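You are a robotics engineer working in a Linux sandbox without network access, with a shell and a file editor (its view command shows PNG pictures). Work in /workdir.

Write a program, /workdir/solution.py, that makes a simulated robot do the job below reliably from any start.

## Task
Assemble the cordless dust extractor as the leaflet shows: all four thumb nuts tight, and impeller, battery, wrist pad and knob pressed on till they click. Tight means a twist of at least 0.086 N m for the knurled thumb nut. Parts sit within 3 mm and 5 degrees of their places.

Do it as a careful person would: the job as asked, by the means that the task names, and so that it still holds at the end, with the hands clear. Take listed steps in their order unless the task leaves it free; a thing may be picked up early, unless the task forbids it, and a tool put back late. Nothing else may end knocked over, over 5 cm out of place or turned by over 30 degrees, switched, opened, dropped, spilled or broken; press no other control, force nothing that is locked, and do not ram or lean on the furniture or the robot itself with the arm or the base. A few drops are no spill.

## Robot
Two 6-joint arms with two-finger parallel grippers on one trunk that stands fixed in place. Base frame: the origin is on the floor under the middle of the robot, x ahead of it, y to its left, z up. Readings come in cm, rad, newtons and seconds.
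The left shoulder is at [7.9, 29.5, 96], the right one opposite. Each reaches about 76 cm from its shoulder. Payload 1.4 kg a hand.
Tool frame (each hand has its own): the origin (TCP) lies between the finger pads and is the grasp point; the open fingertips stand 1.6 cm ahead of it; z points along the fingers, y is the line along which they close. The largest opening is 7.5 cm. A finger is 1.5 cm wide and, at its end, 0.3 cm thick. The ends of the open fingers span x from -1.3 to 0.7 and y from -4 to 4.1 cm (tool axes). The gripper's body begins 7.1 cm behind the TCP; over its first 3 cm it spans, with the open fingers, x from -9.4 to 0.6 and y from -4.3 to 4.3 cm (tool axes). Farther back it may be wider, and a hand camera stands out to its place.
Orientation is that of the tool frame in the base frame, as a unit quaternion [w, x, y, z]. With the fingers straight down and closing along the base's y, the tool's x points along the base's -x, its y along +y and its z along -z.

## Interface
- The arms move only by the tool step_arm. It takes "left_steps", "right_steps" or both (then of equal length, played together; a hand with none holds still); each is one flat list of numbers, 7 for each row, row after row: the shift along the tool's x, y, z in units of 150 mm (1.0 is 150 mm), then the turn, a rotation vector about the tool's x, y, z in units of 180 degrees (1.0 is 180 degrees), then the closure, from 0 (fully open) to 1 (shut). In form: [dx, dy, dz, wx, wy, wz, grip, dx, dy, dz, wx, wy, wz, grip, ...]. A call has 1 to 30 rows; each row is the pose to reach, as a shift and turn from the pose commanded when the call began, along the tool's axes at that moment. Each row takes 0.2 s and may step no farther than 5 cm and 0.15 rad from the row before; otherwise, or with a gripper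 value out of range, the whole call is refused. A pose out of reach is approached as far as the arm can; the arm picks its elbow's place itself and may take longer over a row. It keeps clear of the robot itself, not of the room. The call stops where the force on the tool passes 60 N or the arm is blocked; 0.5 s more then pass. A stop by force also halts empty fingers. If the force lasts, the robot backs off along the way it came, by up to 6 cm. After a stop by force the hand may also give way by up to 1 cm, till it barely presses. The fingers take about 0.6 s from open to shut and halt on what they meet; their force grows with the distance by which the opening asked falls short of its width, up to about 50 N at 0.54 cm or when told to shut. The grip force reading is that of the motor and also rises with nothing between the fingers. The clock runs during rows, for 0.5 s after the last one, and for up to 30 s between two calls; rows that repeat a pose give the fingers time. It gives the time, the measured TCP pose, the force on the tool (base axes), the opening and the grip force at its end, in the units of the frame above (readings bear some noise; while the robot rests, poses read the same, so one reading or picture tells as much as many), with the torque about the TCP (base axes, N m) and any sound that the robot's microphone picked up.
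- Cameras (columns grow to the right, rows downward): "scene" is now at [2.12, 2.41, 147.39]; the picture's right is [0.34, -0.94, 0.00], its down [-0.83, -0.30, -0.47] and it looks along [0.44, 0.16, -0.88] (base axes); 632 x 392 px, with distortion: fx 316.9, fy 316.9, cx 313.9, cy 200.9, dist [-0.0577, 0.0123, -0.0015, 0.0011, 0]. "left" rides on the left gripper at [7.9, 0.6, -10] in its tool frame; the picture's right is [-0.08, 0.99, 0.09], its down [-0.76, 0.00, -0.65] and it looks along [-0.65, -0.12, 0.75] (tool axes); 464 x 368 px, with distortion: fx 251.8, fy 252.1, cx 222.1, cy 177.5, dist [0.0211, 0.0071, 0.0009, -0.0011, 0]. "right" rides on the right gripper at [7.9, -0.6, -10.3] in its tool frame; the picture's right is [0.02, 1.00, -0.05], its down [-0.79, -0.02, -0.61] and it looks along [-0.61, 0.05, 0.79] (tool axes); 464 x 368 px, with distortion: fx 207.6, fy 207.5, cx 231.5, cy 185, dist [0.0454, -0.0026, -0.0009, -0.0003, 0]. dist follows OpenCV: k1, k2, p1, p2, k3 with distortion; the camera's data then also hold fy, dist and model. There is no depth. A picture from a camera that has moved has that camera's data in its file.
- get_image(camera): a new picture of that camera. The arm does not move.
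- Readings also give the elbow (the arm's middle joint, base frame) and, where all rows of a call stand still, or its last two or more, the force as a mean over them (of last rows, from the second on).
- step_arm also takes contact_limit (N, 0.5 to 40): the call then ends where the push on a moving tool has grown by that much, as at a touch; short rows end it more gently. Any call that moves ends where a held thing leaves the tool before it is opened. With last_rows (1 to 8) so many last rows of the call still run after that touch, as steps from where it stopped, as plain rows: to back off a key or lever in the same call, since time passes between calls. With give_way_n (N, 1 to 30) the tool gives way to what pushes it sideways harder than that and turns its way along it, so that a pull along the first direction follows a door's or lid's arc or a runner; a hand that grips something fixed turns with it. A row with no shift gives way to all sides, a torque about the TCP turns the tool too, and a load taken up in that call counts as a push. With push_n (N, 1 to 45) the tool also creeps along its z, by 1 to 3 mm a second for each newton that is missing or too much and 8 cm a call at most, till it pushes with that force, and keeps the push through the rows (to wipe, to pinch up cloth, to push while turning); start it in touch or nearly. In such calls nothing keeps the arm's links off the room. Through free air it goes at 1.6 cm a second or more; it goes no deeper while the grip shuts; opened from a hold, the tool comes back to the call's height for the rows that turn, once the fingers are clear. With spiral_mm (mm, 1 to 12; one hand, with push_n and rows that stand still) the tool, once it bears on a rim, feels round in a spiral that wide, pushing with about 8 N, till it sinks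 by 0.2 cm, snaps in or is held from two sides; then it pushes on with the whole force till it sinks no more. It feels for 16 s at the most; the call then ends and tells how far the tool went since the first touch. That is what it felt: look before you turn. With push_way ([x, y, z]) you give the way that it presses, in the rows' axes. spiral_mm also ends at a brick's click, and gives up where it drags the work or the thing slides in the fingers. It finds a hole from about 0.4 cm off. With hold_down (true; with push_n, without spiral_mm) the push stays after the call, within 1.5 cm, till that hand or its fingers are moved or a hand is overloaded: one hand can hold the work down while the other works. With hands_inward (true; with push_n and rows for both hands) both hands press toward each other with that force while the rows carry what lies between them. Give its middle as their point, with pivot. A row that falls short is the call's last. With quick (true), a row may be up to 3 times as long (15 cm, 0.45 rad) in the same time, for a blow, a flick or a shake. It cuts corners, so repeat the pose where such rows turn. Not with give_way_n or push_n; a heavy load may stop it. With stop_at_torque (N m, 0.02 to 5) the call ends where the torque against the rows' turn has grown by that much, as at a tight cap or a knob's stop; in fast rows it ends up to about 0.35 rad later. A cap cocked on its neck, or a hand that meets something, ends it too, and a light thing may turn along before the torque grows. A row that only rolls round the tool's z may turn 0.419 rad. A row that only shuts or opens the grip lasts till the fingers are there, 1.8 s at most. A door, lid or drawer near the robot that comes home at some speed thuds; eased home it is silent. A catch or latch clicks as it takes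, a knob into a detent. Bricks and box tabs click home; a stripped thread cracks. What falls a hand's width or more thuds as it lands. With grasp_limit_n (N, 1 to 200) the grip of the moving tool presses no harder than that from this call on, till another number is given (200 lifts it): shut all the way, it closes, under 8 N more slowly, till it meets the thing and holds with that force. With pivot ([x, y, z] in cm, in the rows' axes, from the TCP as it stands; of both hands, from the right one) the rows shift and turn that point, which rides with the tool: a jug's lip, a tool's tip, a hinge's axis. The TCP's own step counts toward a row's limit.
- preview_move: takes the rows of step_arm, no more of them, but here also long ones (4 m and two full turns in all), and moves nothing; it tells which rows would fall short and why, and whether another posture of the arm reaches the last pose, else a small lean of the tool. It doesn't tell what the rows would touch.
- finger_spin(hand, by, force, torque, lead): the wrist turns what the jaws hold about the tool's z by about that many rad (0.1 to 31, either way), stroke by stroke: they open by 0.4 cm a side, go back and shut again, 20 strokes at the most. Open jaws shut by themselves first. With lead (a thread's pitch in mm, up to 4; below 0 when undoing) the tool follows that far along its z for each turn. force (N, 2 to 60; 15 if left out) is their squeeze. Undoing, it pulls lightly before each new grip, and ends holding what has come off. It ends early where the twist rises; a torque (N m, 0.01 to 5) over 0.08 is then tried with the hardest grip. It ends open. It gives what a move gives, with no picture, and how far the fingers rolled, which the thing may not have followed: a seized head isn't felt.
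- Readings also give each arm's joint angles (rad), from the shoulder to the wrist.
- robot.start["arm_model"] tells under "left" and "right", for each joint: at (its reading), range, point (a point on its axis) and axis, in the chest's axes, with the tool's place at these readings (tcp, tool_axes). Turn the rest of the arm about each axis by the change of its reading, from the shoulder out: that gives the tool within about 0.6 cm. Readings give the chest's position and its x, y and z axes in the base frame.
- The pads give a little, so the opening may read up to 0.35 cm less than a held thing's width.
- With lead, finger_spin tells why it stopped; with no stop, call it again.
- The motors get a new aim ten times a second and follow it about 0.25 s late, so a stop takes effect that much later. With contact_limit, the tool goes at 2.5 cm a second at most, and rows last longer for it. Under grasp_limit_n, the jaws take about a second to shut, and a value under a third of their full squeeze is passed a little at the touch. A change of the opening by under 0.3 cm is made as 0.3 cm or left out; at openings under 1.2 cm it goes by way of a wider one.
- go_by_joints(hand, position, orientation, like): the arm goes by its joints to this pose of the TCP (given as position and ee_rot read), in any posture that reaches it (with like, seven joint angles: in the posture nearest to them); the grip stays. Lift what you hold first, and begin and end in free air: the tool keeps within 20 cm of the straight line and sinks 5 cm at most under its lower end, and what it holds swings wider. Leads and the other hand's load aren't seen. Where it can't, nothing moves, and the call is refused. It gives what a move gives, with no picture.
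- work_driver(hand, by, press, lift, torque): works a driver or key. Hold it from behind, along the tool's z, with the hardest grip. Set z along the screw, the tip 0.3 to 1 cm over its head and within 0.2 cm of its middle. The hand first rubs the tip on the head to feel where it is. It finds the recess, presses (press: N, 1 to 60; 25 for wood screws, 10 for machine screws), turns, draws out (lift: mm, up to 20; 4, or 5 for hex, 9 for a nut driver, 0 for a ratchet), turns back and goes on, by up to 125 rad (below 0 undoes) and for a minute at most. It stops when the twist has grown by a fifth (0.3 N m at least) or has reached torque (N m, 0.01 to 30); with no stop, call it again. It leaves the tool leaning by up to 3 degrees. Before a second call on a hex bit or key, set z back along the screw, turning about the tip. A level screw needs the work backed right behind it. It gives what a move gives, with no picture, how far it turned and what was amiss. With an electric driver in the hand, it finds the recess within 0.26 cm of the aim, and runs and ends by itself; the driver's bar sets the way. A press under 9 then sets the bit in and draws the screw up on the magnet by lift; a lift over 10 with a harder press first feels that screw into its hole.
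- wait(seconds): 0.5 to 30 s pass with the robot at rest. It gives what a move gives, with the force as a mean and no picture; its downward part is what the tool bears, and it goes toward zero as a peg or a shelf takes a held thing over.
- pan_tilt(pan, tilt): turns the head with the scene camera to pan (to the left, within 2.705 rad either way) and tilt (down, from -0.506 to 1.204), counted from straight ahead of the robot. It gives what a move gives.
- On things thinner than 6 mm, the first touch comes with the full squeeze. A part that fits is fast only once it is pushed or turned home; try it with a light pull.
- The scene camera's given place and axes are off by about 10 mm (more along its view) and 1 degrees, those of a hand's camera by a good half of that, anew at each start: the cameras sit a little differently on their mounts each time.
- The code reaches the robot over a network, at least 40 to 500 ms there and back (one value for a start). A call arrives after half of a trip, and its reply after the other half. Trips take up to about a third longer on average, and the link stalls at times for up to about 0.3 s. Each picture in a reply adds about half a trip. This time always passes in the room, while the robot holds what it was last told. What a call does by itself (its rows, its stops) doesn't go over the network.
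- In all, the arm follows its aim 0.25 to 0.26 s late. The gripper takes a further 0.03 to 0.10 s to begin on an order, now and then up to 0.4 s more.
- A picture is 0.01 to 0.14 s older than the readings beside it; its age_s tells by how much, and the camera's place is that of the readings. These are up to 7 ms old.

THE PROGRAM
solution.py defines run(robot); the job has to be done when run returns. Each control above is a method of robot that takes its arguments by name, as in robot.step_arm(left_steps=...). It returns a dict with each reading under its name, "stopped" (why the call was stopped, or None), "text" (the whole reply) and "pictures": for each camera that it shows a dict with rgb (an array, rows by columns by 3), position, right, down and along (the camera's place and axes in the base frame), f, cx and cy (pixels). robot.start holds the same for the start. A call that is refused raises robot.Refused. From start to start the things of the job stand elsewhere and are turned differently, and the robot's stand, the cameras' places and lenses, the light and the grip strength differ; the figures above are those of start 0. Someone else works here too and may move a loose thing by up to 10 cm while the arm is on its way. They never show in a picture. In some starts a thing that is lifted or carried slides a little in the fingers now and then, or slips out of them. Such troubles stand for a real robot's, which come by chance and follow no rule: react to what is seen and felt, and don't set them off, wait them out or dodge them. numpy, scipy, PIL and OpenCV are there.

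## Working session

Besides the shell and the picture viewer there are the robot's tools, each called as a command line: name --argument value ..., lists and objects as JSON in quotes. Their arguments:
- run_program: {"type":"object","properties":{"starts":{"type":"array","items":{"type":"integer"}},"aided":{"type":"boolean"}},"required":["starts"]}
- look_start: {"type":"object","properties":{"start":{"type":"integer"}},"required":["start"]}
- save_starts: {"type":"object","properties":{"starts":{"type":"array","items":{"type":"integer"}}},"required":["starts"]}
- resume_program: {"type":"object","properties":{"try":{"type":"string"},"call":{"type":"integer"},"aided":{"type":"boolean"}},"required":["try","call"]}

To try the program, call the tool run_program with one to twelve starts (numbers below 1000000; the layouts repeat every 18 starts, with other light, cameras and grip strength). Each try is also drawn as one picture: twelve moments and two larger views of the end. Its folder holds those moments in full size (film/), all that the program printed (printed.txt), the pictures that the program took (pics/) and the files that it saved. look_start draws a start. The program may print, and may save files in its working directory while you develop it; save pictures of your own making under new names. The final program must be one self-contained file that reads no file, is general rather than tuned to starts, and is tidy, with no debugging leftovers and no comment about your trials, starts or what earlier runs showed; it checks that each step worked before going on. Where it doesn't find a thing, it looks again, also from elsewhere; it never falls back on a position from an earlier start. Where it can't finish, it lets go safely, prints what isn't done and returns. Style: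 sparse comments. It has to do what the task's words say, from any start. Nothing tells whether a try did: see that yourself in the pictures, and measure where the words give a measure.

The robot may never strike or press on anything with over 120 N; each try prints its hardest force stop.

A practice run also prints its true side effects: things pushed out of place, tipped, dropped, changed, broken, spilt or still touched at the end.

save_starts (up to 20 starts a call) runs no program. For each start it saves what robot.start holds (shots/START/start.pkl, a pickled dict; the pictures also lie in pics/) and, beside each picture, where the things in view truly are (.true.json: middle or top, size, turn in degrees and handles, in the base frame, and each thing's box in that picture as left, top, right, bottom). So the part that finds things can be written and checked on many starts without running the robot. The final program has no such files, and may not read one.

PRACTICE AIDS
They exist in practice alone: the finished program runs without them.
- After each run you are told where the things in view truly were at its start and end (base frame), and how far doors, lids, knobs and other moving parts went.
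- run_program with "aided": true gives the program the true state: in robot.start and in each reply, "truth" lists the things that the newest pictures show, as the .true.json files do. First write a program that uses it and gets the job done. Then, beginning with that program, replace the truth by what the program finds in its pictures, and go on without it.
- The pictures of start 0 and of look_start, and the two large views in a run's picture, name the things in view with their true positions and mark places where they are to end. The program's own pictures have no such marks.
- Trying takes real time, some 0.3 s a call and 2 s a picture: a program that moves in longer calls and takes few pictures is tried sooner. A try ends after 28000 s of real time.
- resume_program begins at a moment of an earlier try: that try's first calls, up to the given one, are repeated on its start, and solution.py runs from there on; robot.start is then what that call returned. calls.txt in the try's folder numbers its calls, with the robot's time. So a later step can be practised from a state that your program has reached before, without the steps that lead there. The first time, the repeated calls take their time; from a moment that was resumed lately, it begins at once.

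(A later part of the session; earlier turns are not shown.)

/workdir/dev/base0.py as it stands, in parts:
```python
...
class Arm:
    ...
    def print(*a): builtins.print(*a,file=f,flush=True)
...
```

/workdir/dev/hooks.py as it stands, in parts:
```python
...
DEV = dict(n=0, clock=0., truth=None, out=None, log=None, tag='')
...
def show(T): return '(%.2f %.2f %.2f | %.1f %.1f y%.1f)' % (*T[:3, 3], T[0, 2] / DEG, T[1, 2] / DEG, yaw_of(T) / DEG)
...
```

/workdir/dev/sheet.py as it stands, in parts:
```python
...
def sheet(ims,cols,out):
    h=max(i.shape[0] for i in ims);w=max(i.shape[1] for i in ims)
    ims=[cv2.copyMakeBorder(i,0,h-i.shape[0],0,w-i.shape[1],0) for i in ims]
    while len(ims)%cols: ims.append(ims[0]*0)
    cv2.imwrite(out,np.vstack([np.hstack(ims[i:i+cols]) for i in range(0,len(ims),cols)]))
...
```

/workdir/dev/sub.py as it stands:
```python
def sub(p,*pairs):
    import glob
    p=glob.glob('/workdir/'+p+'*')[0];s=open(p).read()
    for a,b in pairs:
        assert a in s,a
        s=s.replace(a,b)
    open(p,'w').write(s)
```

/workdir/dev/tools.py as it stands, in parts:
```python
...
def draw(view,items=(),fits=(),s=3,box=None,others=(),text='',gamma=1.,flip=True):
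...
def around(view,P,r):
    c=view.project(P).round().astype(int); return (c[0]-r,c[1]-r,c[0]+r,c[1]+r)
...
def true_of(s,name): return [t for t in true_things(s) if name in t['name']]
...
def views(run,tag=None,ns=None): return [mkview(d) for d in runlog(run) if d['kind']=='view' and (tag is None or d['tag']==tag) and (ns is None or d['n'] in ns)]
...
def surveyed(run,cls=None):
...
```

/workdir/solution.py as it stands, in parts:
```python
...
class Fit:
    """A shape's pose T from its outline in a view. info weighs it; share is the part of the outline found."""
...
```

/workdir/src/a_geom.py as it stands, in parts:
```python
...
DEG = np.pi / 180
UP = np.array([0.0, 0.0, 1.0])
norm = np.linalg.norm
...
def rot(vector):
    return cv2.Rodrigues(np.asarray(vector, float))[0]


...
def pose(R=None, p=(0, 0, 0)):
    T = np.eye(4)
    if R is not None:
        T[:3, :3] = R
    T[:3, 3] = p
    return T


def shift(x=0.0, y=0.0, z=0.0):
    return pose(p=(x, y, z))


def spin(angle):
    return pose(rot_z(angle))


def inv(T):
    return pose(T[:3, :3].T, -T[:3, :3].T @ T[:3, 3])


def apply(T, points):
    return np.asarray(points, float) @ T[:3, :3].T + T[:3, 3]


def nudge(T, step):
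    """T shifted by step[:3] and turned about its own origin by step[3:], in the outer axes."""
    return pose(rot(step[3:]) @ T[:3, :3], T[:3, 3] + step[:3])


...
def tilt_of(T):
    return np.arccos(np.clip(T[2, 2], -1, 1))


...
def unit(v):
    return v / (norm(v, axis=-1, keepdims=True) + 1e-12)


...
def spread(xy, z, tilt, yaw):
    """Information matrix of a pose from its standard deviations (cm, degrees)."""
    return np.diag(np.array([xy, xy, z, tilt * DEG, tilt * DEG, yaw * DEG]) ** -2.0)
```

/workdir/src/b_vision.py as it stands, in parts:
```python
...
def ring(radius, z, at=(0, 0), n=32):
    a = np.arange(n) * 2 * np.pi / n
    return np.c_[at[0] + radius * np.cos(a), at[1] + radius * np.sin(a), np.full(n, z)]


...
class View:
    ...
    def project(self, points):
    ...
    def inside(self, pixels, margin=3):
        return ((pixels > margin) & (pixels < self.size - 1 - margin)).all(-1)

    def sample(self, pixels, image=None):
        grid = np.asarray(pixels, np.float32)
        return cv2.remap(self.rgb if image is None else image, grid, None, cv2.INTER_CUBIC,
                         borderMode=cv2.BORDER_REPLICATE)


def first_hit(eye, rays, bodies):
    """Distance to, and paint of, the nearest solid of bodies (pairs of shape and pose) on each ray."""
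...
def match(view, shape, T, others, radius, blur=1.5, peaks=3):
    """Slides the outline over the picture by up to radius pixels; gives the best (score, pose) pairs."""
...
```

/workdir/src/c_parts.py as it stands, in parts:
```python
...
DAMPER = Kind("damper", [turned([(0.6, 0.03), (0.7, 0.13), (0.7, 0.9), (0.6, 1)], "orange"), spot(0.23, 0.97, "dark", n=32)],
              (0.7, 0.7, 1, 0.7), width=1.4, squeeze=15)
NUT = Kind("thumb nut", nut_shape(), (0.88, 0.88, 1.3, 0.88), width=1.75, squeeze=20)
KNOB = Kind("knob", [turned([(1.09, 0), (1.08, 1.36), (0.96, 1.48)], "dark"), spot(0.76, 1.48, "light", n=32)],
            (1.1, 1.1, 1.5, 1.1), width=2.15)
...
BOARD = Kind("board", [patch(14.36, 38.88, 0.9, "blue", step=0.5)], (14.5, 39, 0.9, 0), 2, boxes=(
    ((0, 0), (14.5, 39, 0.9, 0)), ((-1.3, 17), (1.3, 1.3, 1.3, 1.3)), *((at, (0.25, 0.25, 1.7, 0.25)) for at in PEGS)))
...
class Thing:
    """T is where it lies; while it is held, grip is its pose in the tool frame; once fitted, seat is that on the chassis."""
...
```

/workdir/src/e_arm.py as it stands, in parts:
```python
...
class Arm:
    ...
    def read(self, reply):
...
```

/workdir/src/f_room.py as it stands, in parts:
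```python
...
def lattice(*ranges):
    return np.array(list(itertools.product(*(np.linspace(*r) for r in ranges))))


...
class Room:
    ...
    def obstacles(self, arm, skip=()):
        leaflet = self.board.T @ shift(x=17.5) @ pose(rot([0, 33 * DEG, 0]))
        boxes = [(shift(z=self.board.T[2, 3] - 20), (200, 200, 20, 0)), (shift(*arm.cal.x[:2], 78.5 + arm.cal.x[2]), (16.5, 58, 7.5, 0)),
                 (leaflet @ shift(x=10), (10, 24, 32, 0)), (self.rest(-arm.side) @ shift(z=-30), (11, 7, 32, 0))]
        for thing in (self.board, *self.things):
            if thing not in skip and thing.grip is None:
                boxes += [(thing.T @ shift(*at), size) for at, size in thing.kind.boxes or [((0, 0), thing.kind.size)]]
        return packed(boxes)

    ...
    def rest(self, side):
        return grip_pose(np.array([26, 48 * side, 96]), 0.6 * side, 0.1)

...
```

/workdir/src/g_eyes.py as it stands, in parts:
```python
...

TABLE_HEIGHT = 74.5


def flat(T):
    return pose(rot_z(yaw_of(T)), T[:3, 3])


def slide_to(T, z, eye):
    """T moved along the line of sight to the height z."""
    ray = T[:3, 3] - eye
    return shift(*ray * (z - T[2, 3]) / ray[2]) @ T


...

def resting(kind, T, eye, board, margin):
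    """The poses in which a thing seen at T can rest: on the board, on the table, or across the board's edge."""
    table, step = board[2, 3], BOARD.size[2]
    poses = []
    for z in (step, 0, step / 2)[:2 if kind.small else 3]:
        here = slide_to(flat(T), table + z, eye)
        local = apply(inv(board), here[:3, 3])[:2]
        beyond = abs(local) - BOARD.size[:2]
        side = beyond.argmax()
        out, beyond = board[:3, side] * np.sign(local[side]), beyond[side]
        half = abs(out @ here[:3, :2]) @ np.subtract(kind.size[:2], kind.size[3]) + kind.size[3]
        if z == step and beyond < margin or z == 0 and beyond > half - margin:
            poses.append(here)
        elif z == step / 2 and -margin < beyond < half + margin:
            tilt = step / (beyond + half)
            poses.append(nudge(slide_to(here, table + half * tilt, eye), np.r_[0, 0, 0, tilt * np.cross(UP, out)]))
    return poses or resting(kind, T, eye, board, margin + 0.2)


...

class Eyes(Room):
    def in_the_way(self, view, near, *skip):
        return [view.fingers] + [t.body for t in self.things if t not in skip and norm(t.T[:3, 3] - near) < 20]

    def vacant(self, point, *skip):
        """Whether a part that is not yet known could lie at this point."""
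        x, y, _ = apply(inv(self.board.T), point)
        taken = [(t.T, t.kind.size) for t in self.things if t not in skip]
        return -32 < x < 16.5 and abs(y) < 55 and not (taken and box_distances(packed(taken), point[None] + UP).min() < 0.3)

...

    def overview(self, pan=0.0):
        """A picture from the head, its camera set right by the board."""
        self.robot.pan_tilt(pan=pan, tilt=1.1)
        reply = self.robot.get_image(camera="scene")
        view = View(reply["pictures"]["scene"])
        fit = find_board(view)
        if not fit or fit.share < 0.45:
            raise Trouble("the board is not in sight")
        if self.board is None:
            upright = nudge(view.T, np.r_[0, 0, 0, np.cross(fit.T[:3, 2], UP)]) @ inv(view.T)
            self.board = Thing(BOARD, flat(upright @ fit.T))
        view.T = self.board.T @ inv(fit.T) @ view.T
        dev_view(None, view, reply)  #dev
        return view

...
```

View /workdir/v/a.png

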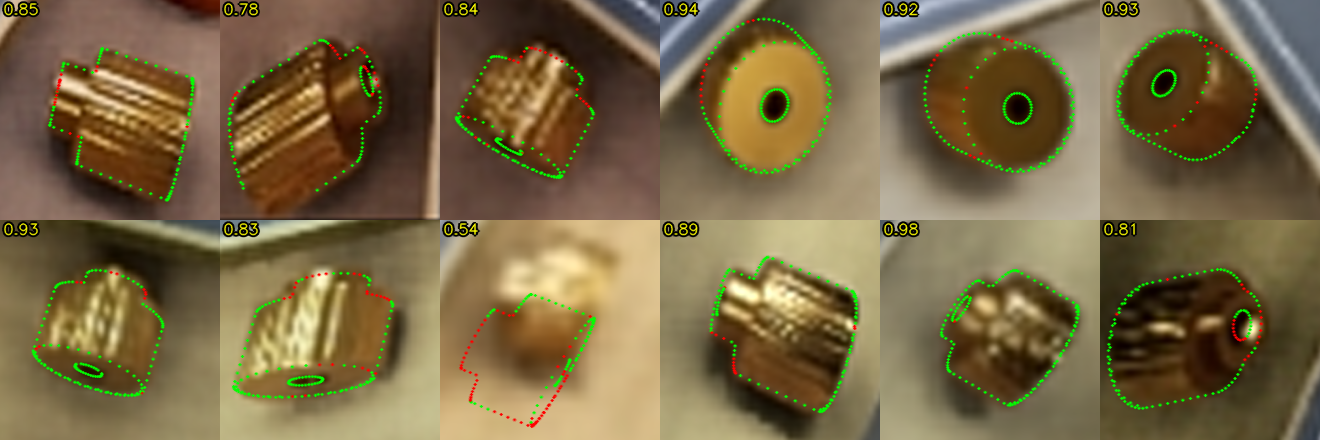

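```bash
cd /workdir; cat > /tmp/e.py <<'EOF'
exec(open('/workdir/dev/sub.py').read())
s=open('src/g_eyes.py').read()
a=s.index('def resting'); b=s.index('class Eyes')
s=s[:a]+'''def tipped(kind, tilt, yaw):
    """The pose of a small part that rests at the origin with its top tipped toward yaw."""
    radius, half = kind.size[0], kind.size[2] / 2
    height = max(half * abs(np.cos(tilt)) + 0.55 * radius * np.sin(tilt), radius * np.sin(tilt))
    return shift(z=height) @ spin(yaw) @ pose(rot([0, tilt, 0])) @ shift(z=-half)


def foot_of(kind, T):
    """The level pose, on the ground, under a part."""
    return flat(T @ inv(tipped(kind, tilt_of(T), 0) @ spin(np.arctan2(T[2, 1], -T[2, 0]))) if kind.small else T)


def resting(kind, T, eye, board, margin):
    """The poses in which a thing seen at T can rest: on the board, on the table, or across the board's edge."""
    table, step, foot = board[2, 3], BOARD.size[2], foot_of(kind, T)
    poses = []
    for z in (step, 0, step / 2)[:2 if kind.small else 3]:
        here = slide_to(foot, table + z, eye)
        local = apply(inv(board), here[:3, 3])[:2]
        beyond = abs(local) - BOARD.size[:2]
        side = beyond.argmax()
        out, beyond = board[:3, side] * np.sign(local[side]), beyond[side]
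        half = abs(out @ here[:3, :2]) @ np.subtract(kind.size[:2], kind.size[3]) + kind.size[3] - 0.3 * kind.small
        if z == step and beyond < margin or z == 0 and beyond > half - margin:
            poses.append(here @ inv(foot) @ T if kind.small else here)
        elif z == step / 2 and -margin < beyond < half + margin:
            tilt = step / (beyond + half)
            poses.append(nudge(slide_to(here, table + half * tilt, eye), np.r_[0, 0, 0, tilt * np.cross(UP, out)]))
    return poses or resting(kind, T, eye, board, margin + 0.1)


def specks(view, board, dark):
    """Points where something of a small part's size stands out as dark, or else as warm in colour."""
    grid = apply(board, lattice((-30, 17, 189), (-55, 55, 441), (1.2, 1.2, 1))).reshape(189, 441, 3)
    pixels = view.project(grid)
    colour = np.log(np.maximum(view.sample(pixels), 0) + 15)
    level = cv2.GaussianBlur(-0.5 * colour.mean(2) if dark else colour[..., 0] - colour[..., 2], (0, 0), 0.8)
    for operation, size in ((cv2.MORPH_CLOSE, 7), (cv2.MORPH_TOPHAT, 15), (cv2.MORPH_OPEN, 5 if dark else 3)):
        level = cv2.morphologyEx(level, operation, cv2.getStructuringElement(cv2.MORPH_ELLIPSE, (size, size)))
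    level = cv2.GaussianBlur(level, (0, 0), 1.5)
    peaks = (level == cv2.dilate(level, np.ones((7, 7)))) & (level > 0.15) & view.inside(pixels, 10)
    return grid[peaks][np.argsort(-level[peaks])]


'''+s[b:]
a=s.index('    def overview')
s=s[:a]+'''    def shows(self, view, point):
        eye = view.T[:3, 3]
        reach = first_hit(eye, unit(point + ring(0.7, 0, n=4) - eye), self.in_the_way(view, point))[0]
        behind_shelf = slide_to(shift(*point), SHELF[2] + 78.5, eye)[0, 3] < SHELF[0] - 1.5
        return view.inside(view.project(point), 12) and reach.min() > norm(point - eye) - 1.5 and not behind_shelf

    def vote(self, kind, point, views, attitudes):
        """The likeliest of a small part's attitudes (tilt, yaw) near a point: its score, outline share and pose."""
        votes = []
        for attitude in attitudes:
            T, scores, fits = shift(*point - 0.6 * UP) @ tipped(kind, *attitude), [], []
            for view in views:
                radius = 1.2 * view.focal[0] / ((point - view.T[:3, 3]) @ view.T[:3, 2])
                for score, at in match(view, kind.shape, T, [view.fingers], radius, 1.0, 1):
                    at = resting(kind, at, view.T[:3, 3], self.board.T, 0.1)[0]
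                    scores.append(score)
                    fits.append(Fit(view, kind.shape, at, spread(1, 0.03, 0.3, 3), [view.fingers], (2, 2)))
            if fits:
                share = np.mean([fit.share for fit in fits])
                votes.append((np.mean(scores) * share ** 2, share, max(fits, key=merit).T))
        return max(votes, key=lambda vote: vote[0], default=(0, 0, None))

    def find_small(self, views, kinds):
        """Small parts of these kinds that the views show and that are not yet known, the surest first."""
        found, tried = [], []
        for view, dark in itertools.product(views[::-1], {kind is KNOB for kind in kinds}):
            for point in specks(view, self.board.T, dark):
                if (norm(point - view.T[:3, 3]) > 36 or not self.vacant(point) or not self.shows(view, point)
                        or any(norm(point - at) < 1.2 and dark == was for at, was in tried)):
                    continue
                tried.append((point, dark))
                near = sorted((v for v in views if self.shows(v, point) and norm(point - v.T[:3, 3]) < 36),
                              key=lambda v: norm(point - v.T[:3, 3]))[:3]
                votes = [(*self.vote(kind, point, near, [(0, 0)]), kind) for kind in kinds if (kind is KNOB) == dark]
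                first = [(v[3].name[-3:], round(float(v[0]), 2), round(float(v[1]), 2)) for v in votes]  #dev
                if 0.3 < max(vote[1] for vote in votes) < 0.85:
                    votes += [(*self.vote(vote[3], point, near, ATTITUDES), vote[3]) for vote in votes]
                score, share, T, kind = max(votes, key=lambda vote: vote[0] * (1.15 if vote[2] is not None and vote[2][2, 2] > 0.99 else 1))
                say("  small", kind.name, score, share, T is not None and show(T), len(near), first); DEV.setdefault("cand", []).append((score, share, T, kind, point, near, first))  #dev
                if score > 0.13 and share > 0.65:
                    found.append((score, Thing(kind, T)))
        return [thing for _, thing in sorted(found, key=lambda pair: -pair[0])]

'''+s[a:]
s=s.replace('TABLE_HEIGHT = 74.5\n','TABLE_HEIGHT = 74.5\nATTITUDES = [(np.pi, 0), *lattice((33 * DEG, 90 * DEG, 2), (0, 345 * DEG, 24))]\n')
open('src/g_eyes.py','w').write(s)
sub('src/f_',('(16.5, 58, 7.5, 0))','SHELF)'),('TIPS =','SHELF = (16.5, 58, 7.5, 0)\nTIPS ='))
EOF
python3 /tmp/e.py; cat > /tmp/a.py <<'EOF'
exec(open('/workdir/dev/tools.py').read())
def say(*a): pass
ims=[]
for r in sorted(glob.glob('runs/017*'))[int(sys.argv[1])::2]:
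    H,V,TR=surveyed(r[5:]); t0=time.time(); DEV['cand']=[]; F=H.find_small(V[1:],[DAMPER,NUT,KNOB]); out=[]; used=set()
    mid=lambda k,T:apply(T,[0,0,k.size[2]/2])
    for k,p,tilt,t in TR:
        if k.small:
            c=[(i,c) for i,c in enumerate(DEV['cand']) if c[2] is not None and norm(mid(c[3],c[2])-p)<1.5]; used|={i for i,_ in c}
            if not c: out.append('MISS '+k.name); continue
            c=max(c,key=lambda c:c[1][0])[1]; out.append('%s%s %.2f/%.2f%s%s'%('' if c[3] is k else 'WRONG',k.name[-3:],c[0],c[1],' TILT%d/%d'%(tilt_of(c[2])/DEG,tilt) if abs(tilt_of(c[2])/DEG-tilt)>10 else '',' E%.1f'%norm(mid(k,c[2])-p) if norm(mid(k,c[2])-p)>.6 else ''))
    print(r[9:],round(time.time()-t0),' | '.join(out)); rest=sorted([c for i,c in enumerate(DEV['cand']) if i not in used],key=lambda c:-c[0])
    print('     others',len(rest),['%s %.2f/%.2f'%(c[3].name[-3:],c[0],c[1]) for c in rest[:5]])
    for c in rest[:4]: ims.append(draw(c[5][0],s=2,box=around(c[5][0],c[4],24),text='%s %.2f'%(c[3].name[-3:],c[0])))
sheet(ims,15,'v/a%s.png'%sys.argv[1])
EOF
export OMP_NUM_THREADS=1 OPENBLAS_NUM_THREADS=1; python3 /tmp/a.py 0 > /tmp/o0 & python3 /tmp/a.py 1 > /tmp/o1; wait; cat /tmp/o0 /tmp/o1
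```

```text
start0 19 per 0.65/1.00 | per 0.67/1.00 | per 0.68/0.97 | per 0.60/0.97 | nut 0.24/0.84 | nut 0.53/0.90 | nut 0.64/0.99 | nut 0.62/0.98
     others 12 ['nob 0.69/1.00', 'nut 0.20/0.66', 'nut 0.14/0.59', 'nob 0.11/0.50', 'nut 0.10/0.50']
start19 23 per 0.67/1.00 | per 0.66/1.00 | per 0.61/0.94 | per 0.59/0.92 | nut 0.57/0.92 | nut 0.51/0.89 | nut 0.65/0.96 | nut 0.28/0.73
     others 13 ['nob 0.70/1.00', 'nut 0.22/0.68', 'nut 0.19/0.64', 'nut 0.12/0.53', 'nut 0.11/0.52']
start22 12 MISS damper | per 0.44/0.86 | per 0.60/0.94 | nut 0.65/0.96 | MISS thumb nut | nut 0.48/0.85 | MISS thumb nut | nob 0.68/0.99 | per 0.66/1.00
     others 20 ['nob 0.23/0.70', 'nob 0.15/0.59', 'nob 0.10/0.53', 'nut 0.08/0.51', 'nob 0.08/0.53']
start31 39 per 0.64/0.97 | per 0.69/1.00 | per 0.63/0.95 | nut 0.59/0.93 | nut 0.32/0.90 | nut 0.29/0.76 | nut 0.25/0.70 | nob 0.72/1.00 | per 0.62/0.99
     others 33 ['nut 0.14/0.59', 'nut 0.13/0.56', 'nut 0.11/0.55', 'nut 0.11/0.52', 'nut 0.10/0.53']
start34 14 per 0.69/0.99 | per 0.68/1.00 | per 0.70/1.00 | per 0.65/0.96 | nut 0.32/0.79 | nut 0.31/0.92 | nut 0.32/0.78 | nut 0.66/0.96
     others 9 ['nob 0.63/1.00', 'nob 0.22/0.70', 'nob 0.10/0.59', 'nut 0.10/0.55', 'nob 0.07/0.47']
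start12 16 per 0.70/0.99 | per 0.75/1.00 | per 0.70/1.00 | per 0.74/1.00 | nut 0.55/0.97 | nut 0.39/0.85 | nut 0.26/0.75 | nut 0.48/0.91
     others 21 ['nob 0.48/0.89', 'nob 0.46/0.89', 'nut 0.18/0.65', 'nut 0.14/0.60', 'per 0.08/0.60']
start20 12 per 0.57/0.89 | per 0.73/1.00 | per 0.59/0.93 | per 0.68/1.00 | nut 0.52/0.95 | nut 0.45/0.93 | nut 0.47/0.93 | nut 0.38/0.88
     others 16 ['nob 0.61/0.96', 'nob 0.22/0.73', 'nob 0.16/0.61', 'nut 0.16/0.62', 'nut 0.14/0.60']
start24 13 per 0.66/0.99 | per 0.65/1.00 | per 0.62/0.95 | per 0.60/0.94 | nut 0.41/0.84 | nut 0.40/0.85 | nut 0.62/0.98 | nut 0.61/0.99
     others 11 ['nob 0.32/0.82', 'nob 0.30/0.82', 'nut 0.07/0.48', 'nob 0.07/0.47', 'nob 0.05/0.52']
start32 12 per 0.71/1.00 | per 0.71/1.00 | per 0.61/0.93 | per 0.65/0.95 | nut 0.53/0.95 | nut 0.48/0.93 | nut 0.35/0.73 | nut 0.56/0.97
     others 7 ['nut 0.03/0.37', 'nut 0.03/0.38', 'per 0.01/0.29', 'nob 0.01/0.20', 'nob 0.00/0.17']
start8 13 per 0.58/0.97 | per 0.60/1.00 | per 0.55/0.93 | per 0.56/0.97 | nut 0.61/0.96 | nut 0.57/0.97 | nut 0.64/0.97 | nut 0.27/0.73
     others 25 ['nob 0.61/1.00', 'nut 0.22/0.72', 'nob 0.10/0.57', 'nob 0.08/0.51', 'nut 0.07/0.51']
```

```bash
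cd /workdir; python3 -c "
exec(open('/workdir/dev/tools.py').read())
a=[cv2.imread('v/a%d.png'%i) for i in (0,1)]
ims=[]
for r,ns in (('22',(10,20)),('32',(10,))):
    H,V,TR=surveyed('017_start'+r)
    ims+=[draw(v,s=1.03,text=r+' %d'%v.n) for v in V if v.n in ns]
sheet(ims,3,'v/a.png'); sheet(a,1,'v/b.png'); sheet([cv2.imread('v/b.png'),cv2.imread('v/a.png')],1,'v/a.png'); print(true_of(14,'knob'))"
```

```text
[]
```

View /workdir/v/a.png

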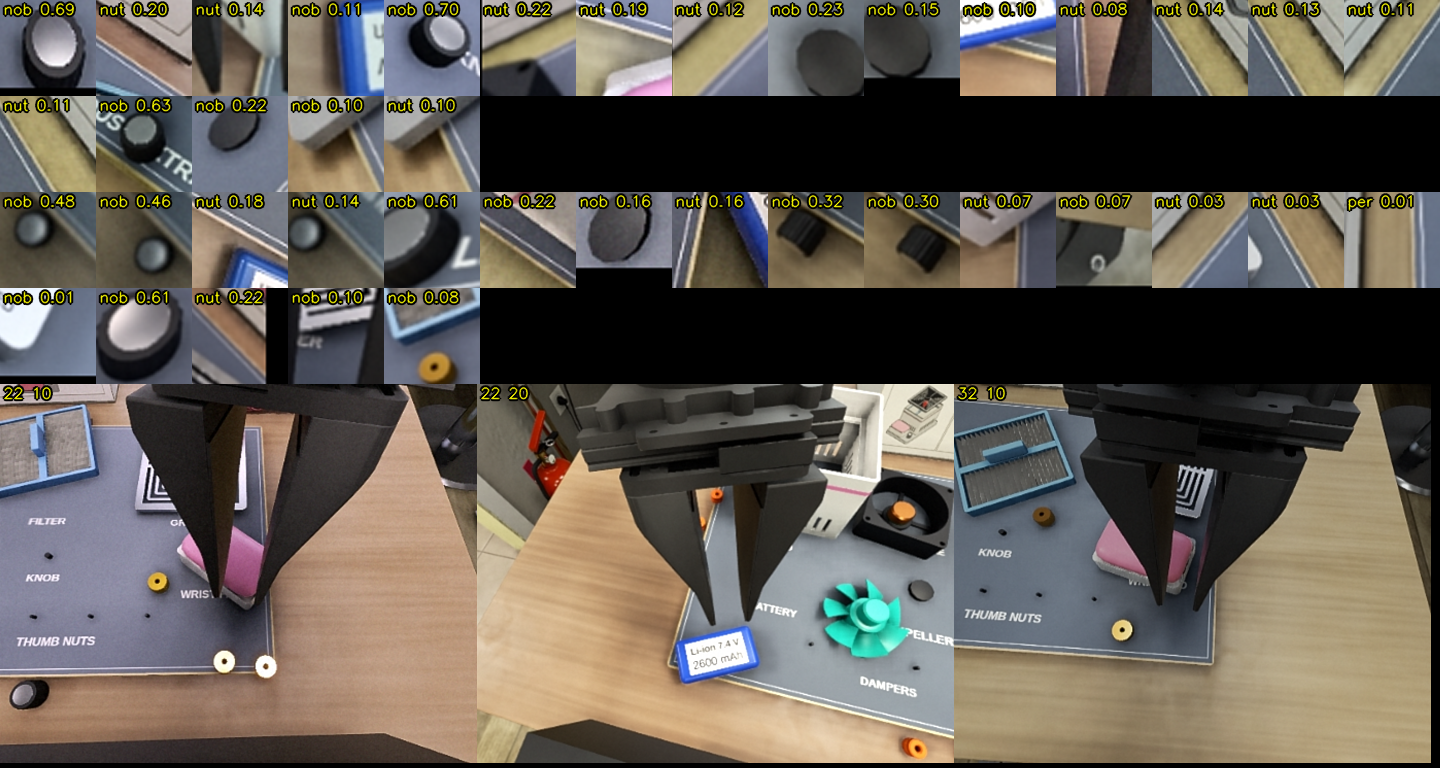

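```bash
cd /workdir; awk '$1>=136 && $1<=177' runs/015_start9/out.txt | grep 'trim\|line_up' | sed 's/  */ /g; s/\.[0-9][0-9]\b//g' | cut -c1-140 | head -40
```

```text
 140.4 line_up [8.2 2.5 -0.0 mm | 1.3 -1.2 -0.5] height 1
 142.5 trim [-0.1 -0.4 0.0 mm | 0.1 0.1 -0.5] [-1.1 19 0. 0.7 -0 7] [0. 0. 0. 0. 0. 0.]
 143.8 trim [0.4 -0.3 0.0 mm | 0.0 0.1 0.1] [-1 17 -0. 0 -0 -2] [0. 0. 0. 0. 0. 0.]
 143.8 line_up [1.8 -0.3 0.0 mm | 0.1 -0.1 0.4] height 0
 143.8 trim [1.8 -0.3 0.0 mm | 0.1 -0.1 0.4] [-1 18 -0. -2 2 -8] [0. 0. 0. 0. 0. 0.]
 145.6 trim [-0.1 -0.7 0.0 mm | 0.0 0.3 -0.3] [-1 18 0. 1 -0 3] [-0 0. 0. 0. 0. 0. ]
 146.9 trim [0.9 0.7 -0.0 mm | 0.3 0.1 -0.2] [-1 18 -0. -4 -1 3. ] [-2 0. 0. 0. 0. 0. ]
 148.3 trim [-0.5 -0.2 0.0 mm | 0.1 0.3 -0.2] [-0 18 -0. 1.6 -2 2] [-2 0. 0. 0. 0. 0. ]
 149.6 trim [0.7 1.1 0.0 mm | 0.3 0.0 -0.2] [-0.7 18.4 -0. -5 -2 2] [ 0. 0. 0. 0. -1 0. ]
 151.0 trim [-0.9 -1.3 0.0 mm | -0.2 0.3 -0.2] [-0 17 0. 5 -0 2] [ 0. 0. 0. 0. -1 0. ]
 152.4 line_up [-1.1 1.0 0.0 mm | -0.0 0.4 -0.3] height 0
 152.4 trim [-1.1 1.0 0.0 mm | -0.0 0.4 -0.3] [ 0 18 -0. -0 -5 5] [0. 0. 0. 0. 0. 0.]
 154.2 trim [0.2 1.4 0.0 mm | 0.0 0.1 0.1] [ 0 18 -0. -4.2 -2 -0] [ 0. 0. 0. 0. -1 0. ]
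 155.6 trim [-0.9 -0.2 0.0 mm | -0.3 0.4 0.2] [ 0 18.7 -0. 2 -2 -2.6 ] [ 0. 0. 0. 0. -3 0. ]
 157.0 trim [0.8 0.9 0.0 mm | -0.1 -0.1 0.2] [ 0 18 -0. -4 1 -2] [ 0. 0. 0. 0. -3 0. ]
 158.3 trim [-0.0 -0.2 0.0 mm | -0.4 0.1 0.2] [ 0 18 -0. 0 1 -2] [0. 0. 0. 0. 0. 0.]
 158.3 line_up [-0.5 -1.3 0.0 mm | -0.4 0.0 0.1] height 0
 158.3 trim [-0.5 -1.3 0.0 mm | -0.4 0.0 0.1] [ 0 18 0. 4 2 -1] [0. 0. 0. 0. 0. 0.]
 160.1 trim [0.9 1.0 0.0 mm | 0.1 -0.3 0.1] [ 0.5 19 -0. -4 1 -2] [0. 0. 0. 0. 0 0. ]
 161.4 trim [-0.9 -1.1 0.0 mm | -0.4 0.1 0.1] [ 0 18 0. 5 1 -1.9 ] [0. 0. 0. 0. 0. 0.]
 162.8 trim [1.2 1.5 0.0 mm | 0.2 -0.3 0.2] [ 0 19 -0. -6 1 -2] [0. 0. 0. 0. 0. 0.]
 164.1 trim [-0.8 -1.1 0.0 mm | -0.4 0.1 0.1] [ 0 18 0. 5 1 -1] [0. 0. 0. 0. 0. 0.]
 165.4 trim [1.0 1.3 0.0 mm | 0.2 -0.3 0.2] [ 0 18.8 -0. -5 1 -2] [0. 0. 0. 0. 0. 0.]
 166.8 line_up [-0.5 -1.3 0.0 mm | -0.4 0.2 0.2] height 0
 166.8 trim [-0.5 -1.3 0.0 mm | -0.4 0.2 0.2] [-0 18 -0. 5 1 -3] [0. 0. 0. 0. 0. 0.]
 168.6 trim [1.5 1.3 0.0 mm | 0.2 -0.3 0.2] [-0 19.2 -0. -6 1 -3] [0. 0. 0. 0. 0. 0.]
 169.9 trim [-0.3 -0.9 0.0 mm | -0.3 0.1 0.2] [-0 18 -0. 3 1.2 -3] [0. 0. 0. 0. 0. 0.]
 171.3 trim [1.5 1.4 0.0 mm | 0.2 -0.3 0.2] [-0 19 -0. -7 1 -3] [0. 0. 0. 0. 0. 0.]
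 172.6 trim [-0.0 -0.6 0.0 mm | -0.2 0.1 0.2] [-0 18 -0. 2 1.2 -3] [0. 0. 0. 0. 0. 0.]
 174.0 trim [0.1 -0.4 0.0 mm | -0.2 0.0 0.2] [ 0 18 -0. 1 1 -3] [0. 0. 0. 0 0. 0. ]
 174.0 line_up [0.3 -0.1 0.0 mm | -0.2 -0.1 0.3] height 0
```

```bash
cd /workdir && ls && ls src dev && wc -l src/*.py dev/*.py && cat dev/build.sh
```

```text
dev
pics
runs
shots
solution.py
src
start0
v
dev:
base0.py
build.sh
cals.pkl
common.py
e1.py
e2.py
e3.py
e4.py
e5.py
film
hooks.py
kin_check.py
shapes.py
sheet.py
sub.py
tools.py

src:
a_geom.py
b_vision.py
c_parts.py
d_kin.py
e_arm.py
f_room.py
g_eyes.py
h_hands.py
   95 src/a_geom.py
  268 src/b_vision.py
  147 src/c_parts.py
  144 src/d_kin.py
  167 src/e_arm.py
  146 src/f_room.py
  215 src/g_eyes.py
  138 src/h_hands.py
   94 dev/base0.py
   56 dev/common.py
   39 dev/e1.py
   28 dev/e2.py
    9 dev/e3.py
   23 dev/e4.py
   14 dev/e5.py
   44 dev/hooks.py
   17 dev/kin_check.py
   43 dev/shapes.py
   20 dev/sheet.py
    7 dev/sub.py
  108 dev/tools.py
 1822 total
#!/bin/bash
# usage: build.sh [experiment.py]   (dev build)   |  build.sh final
cd /workdir
if [ "$1" = final ]; then cat src/[a-z]_*.py | grep -v '#dev$' > solution.py
else cat src/[a-z]_*.py dev/hooks.py "$@" > solution.py; fi
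python3 -c "exec(open('/workdir/solution.py').read())" && wc -l solution.py
```

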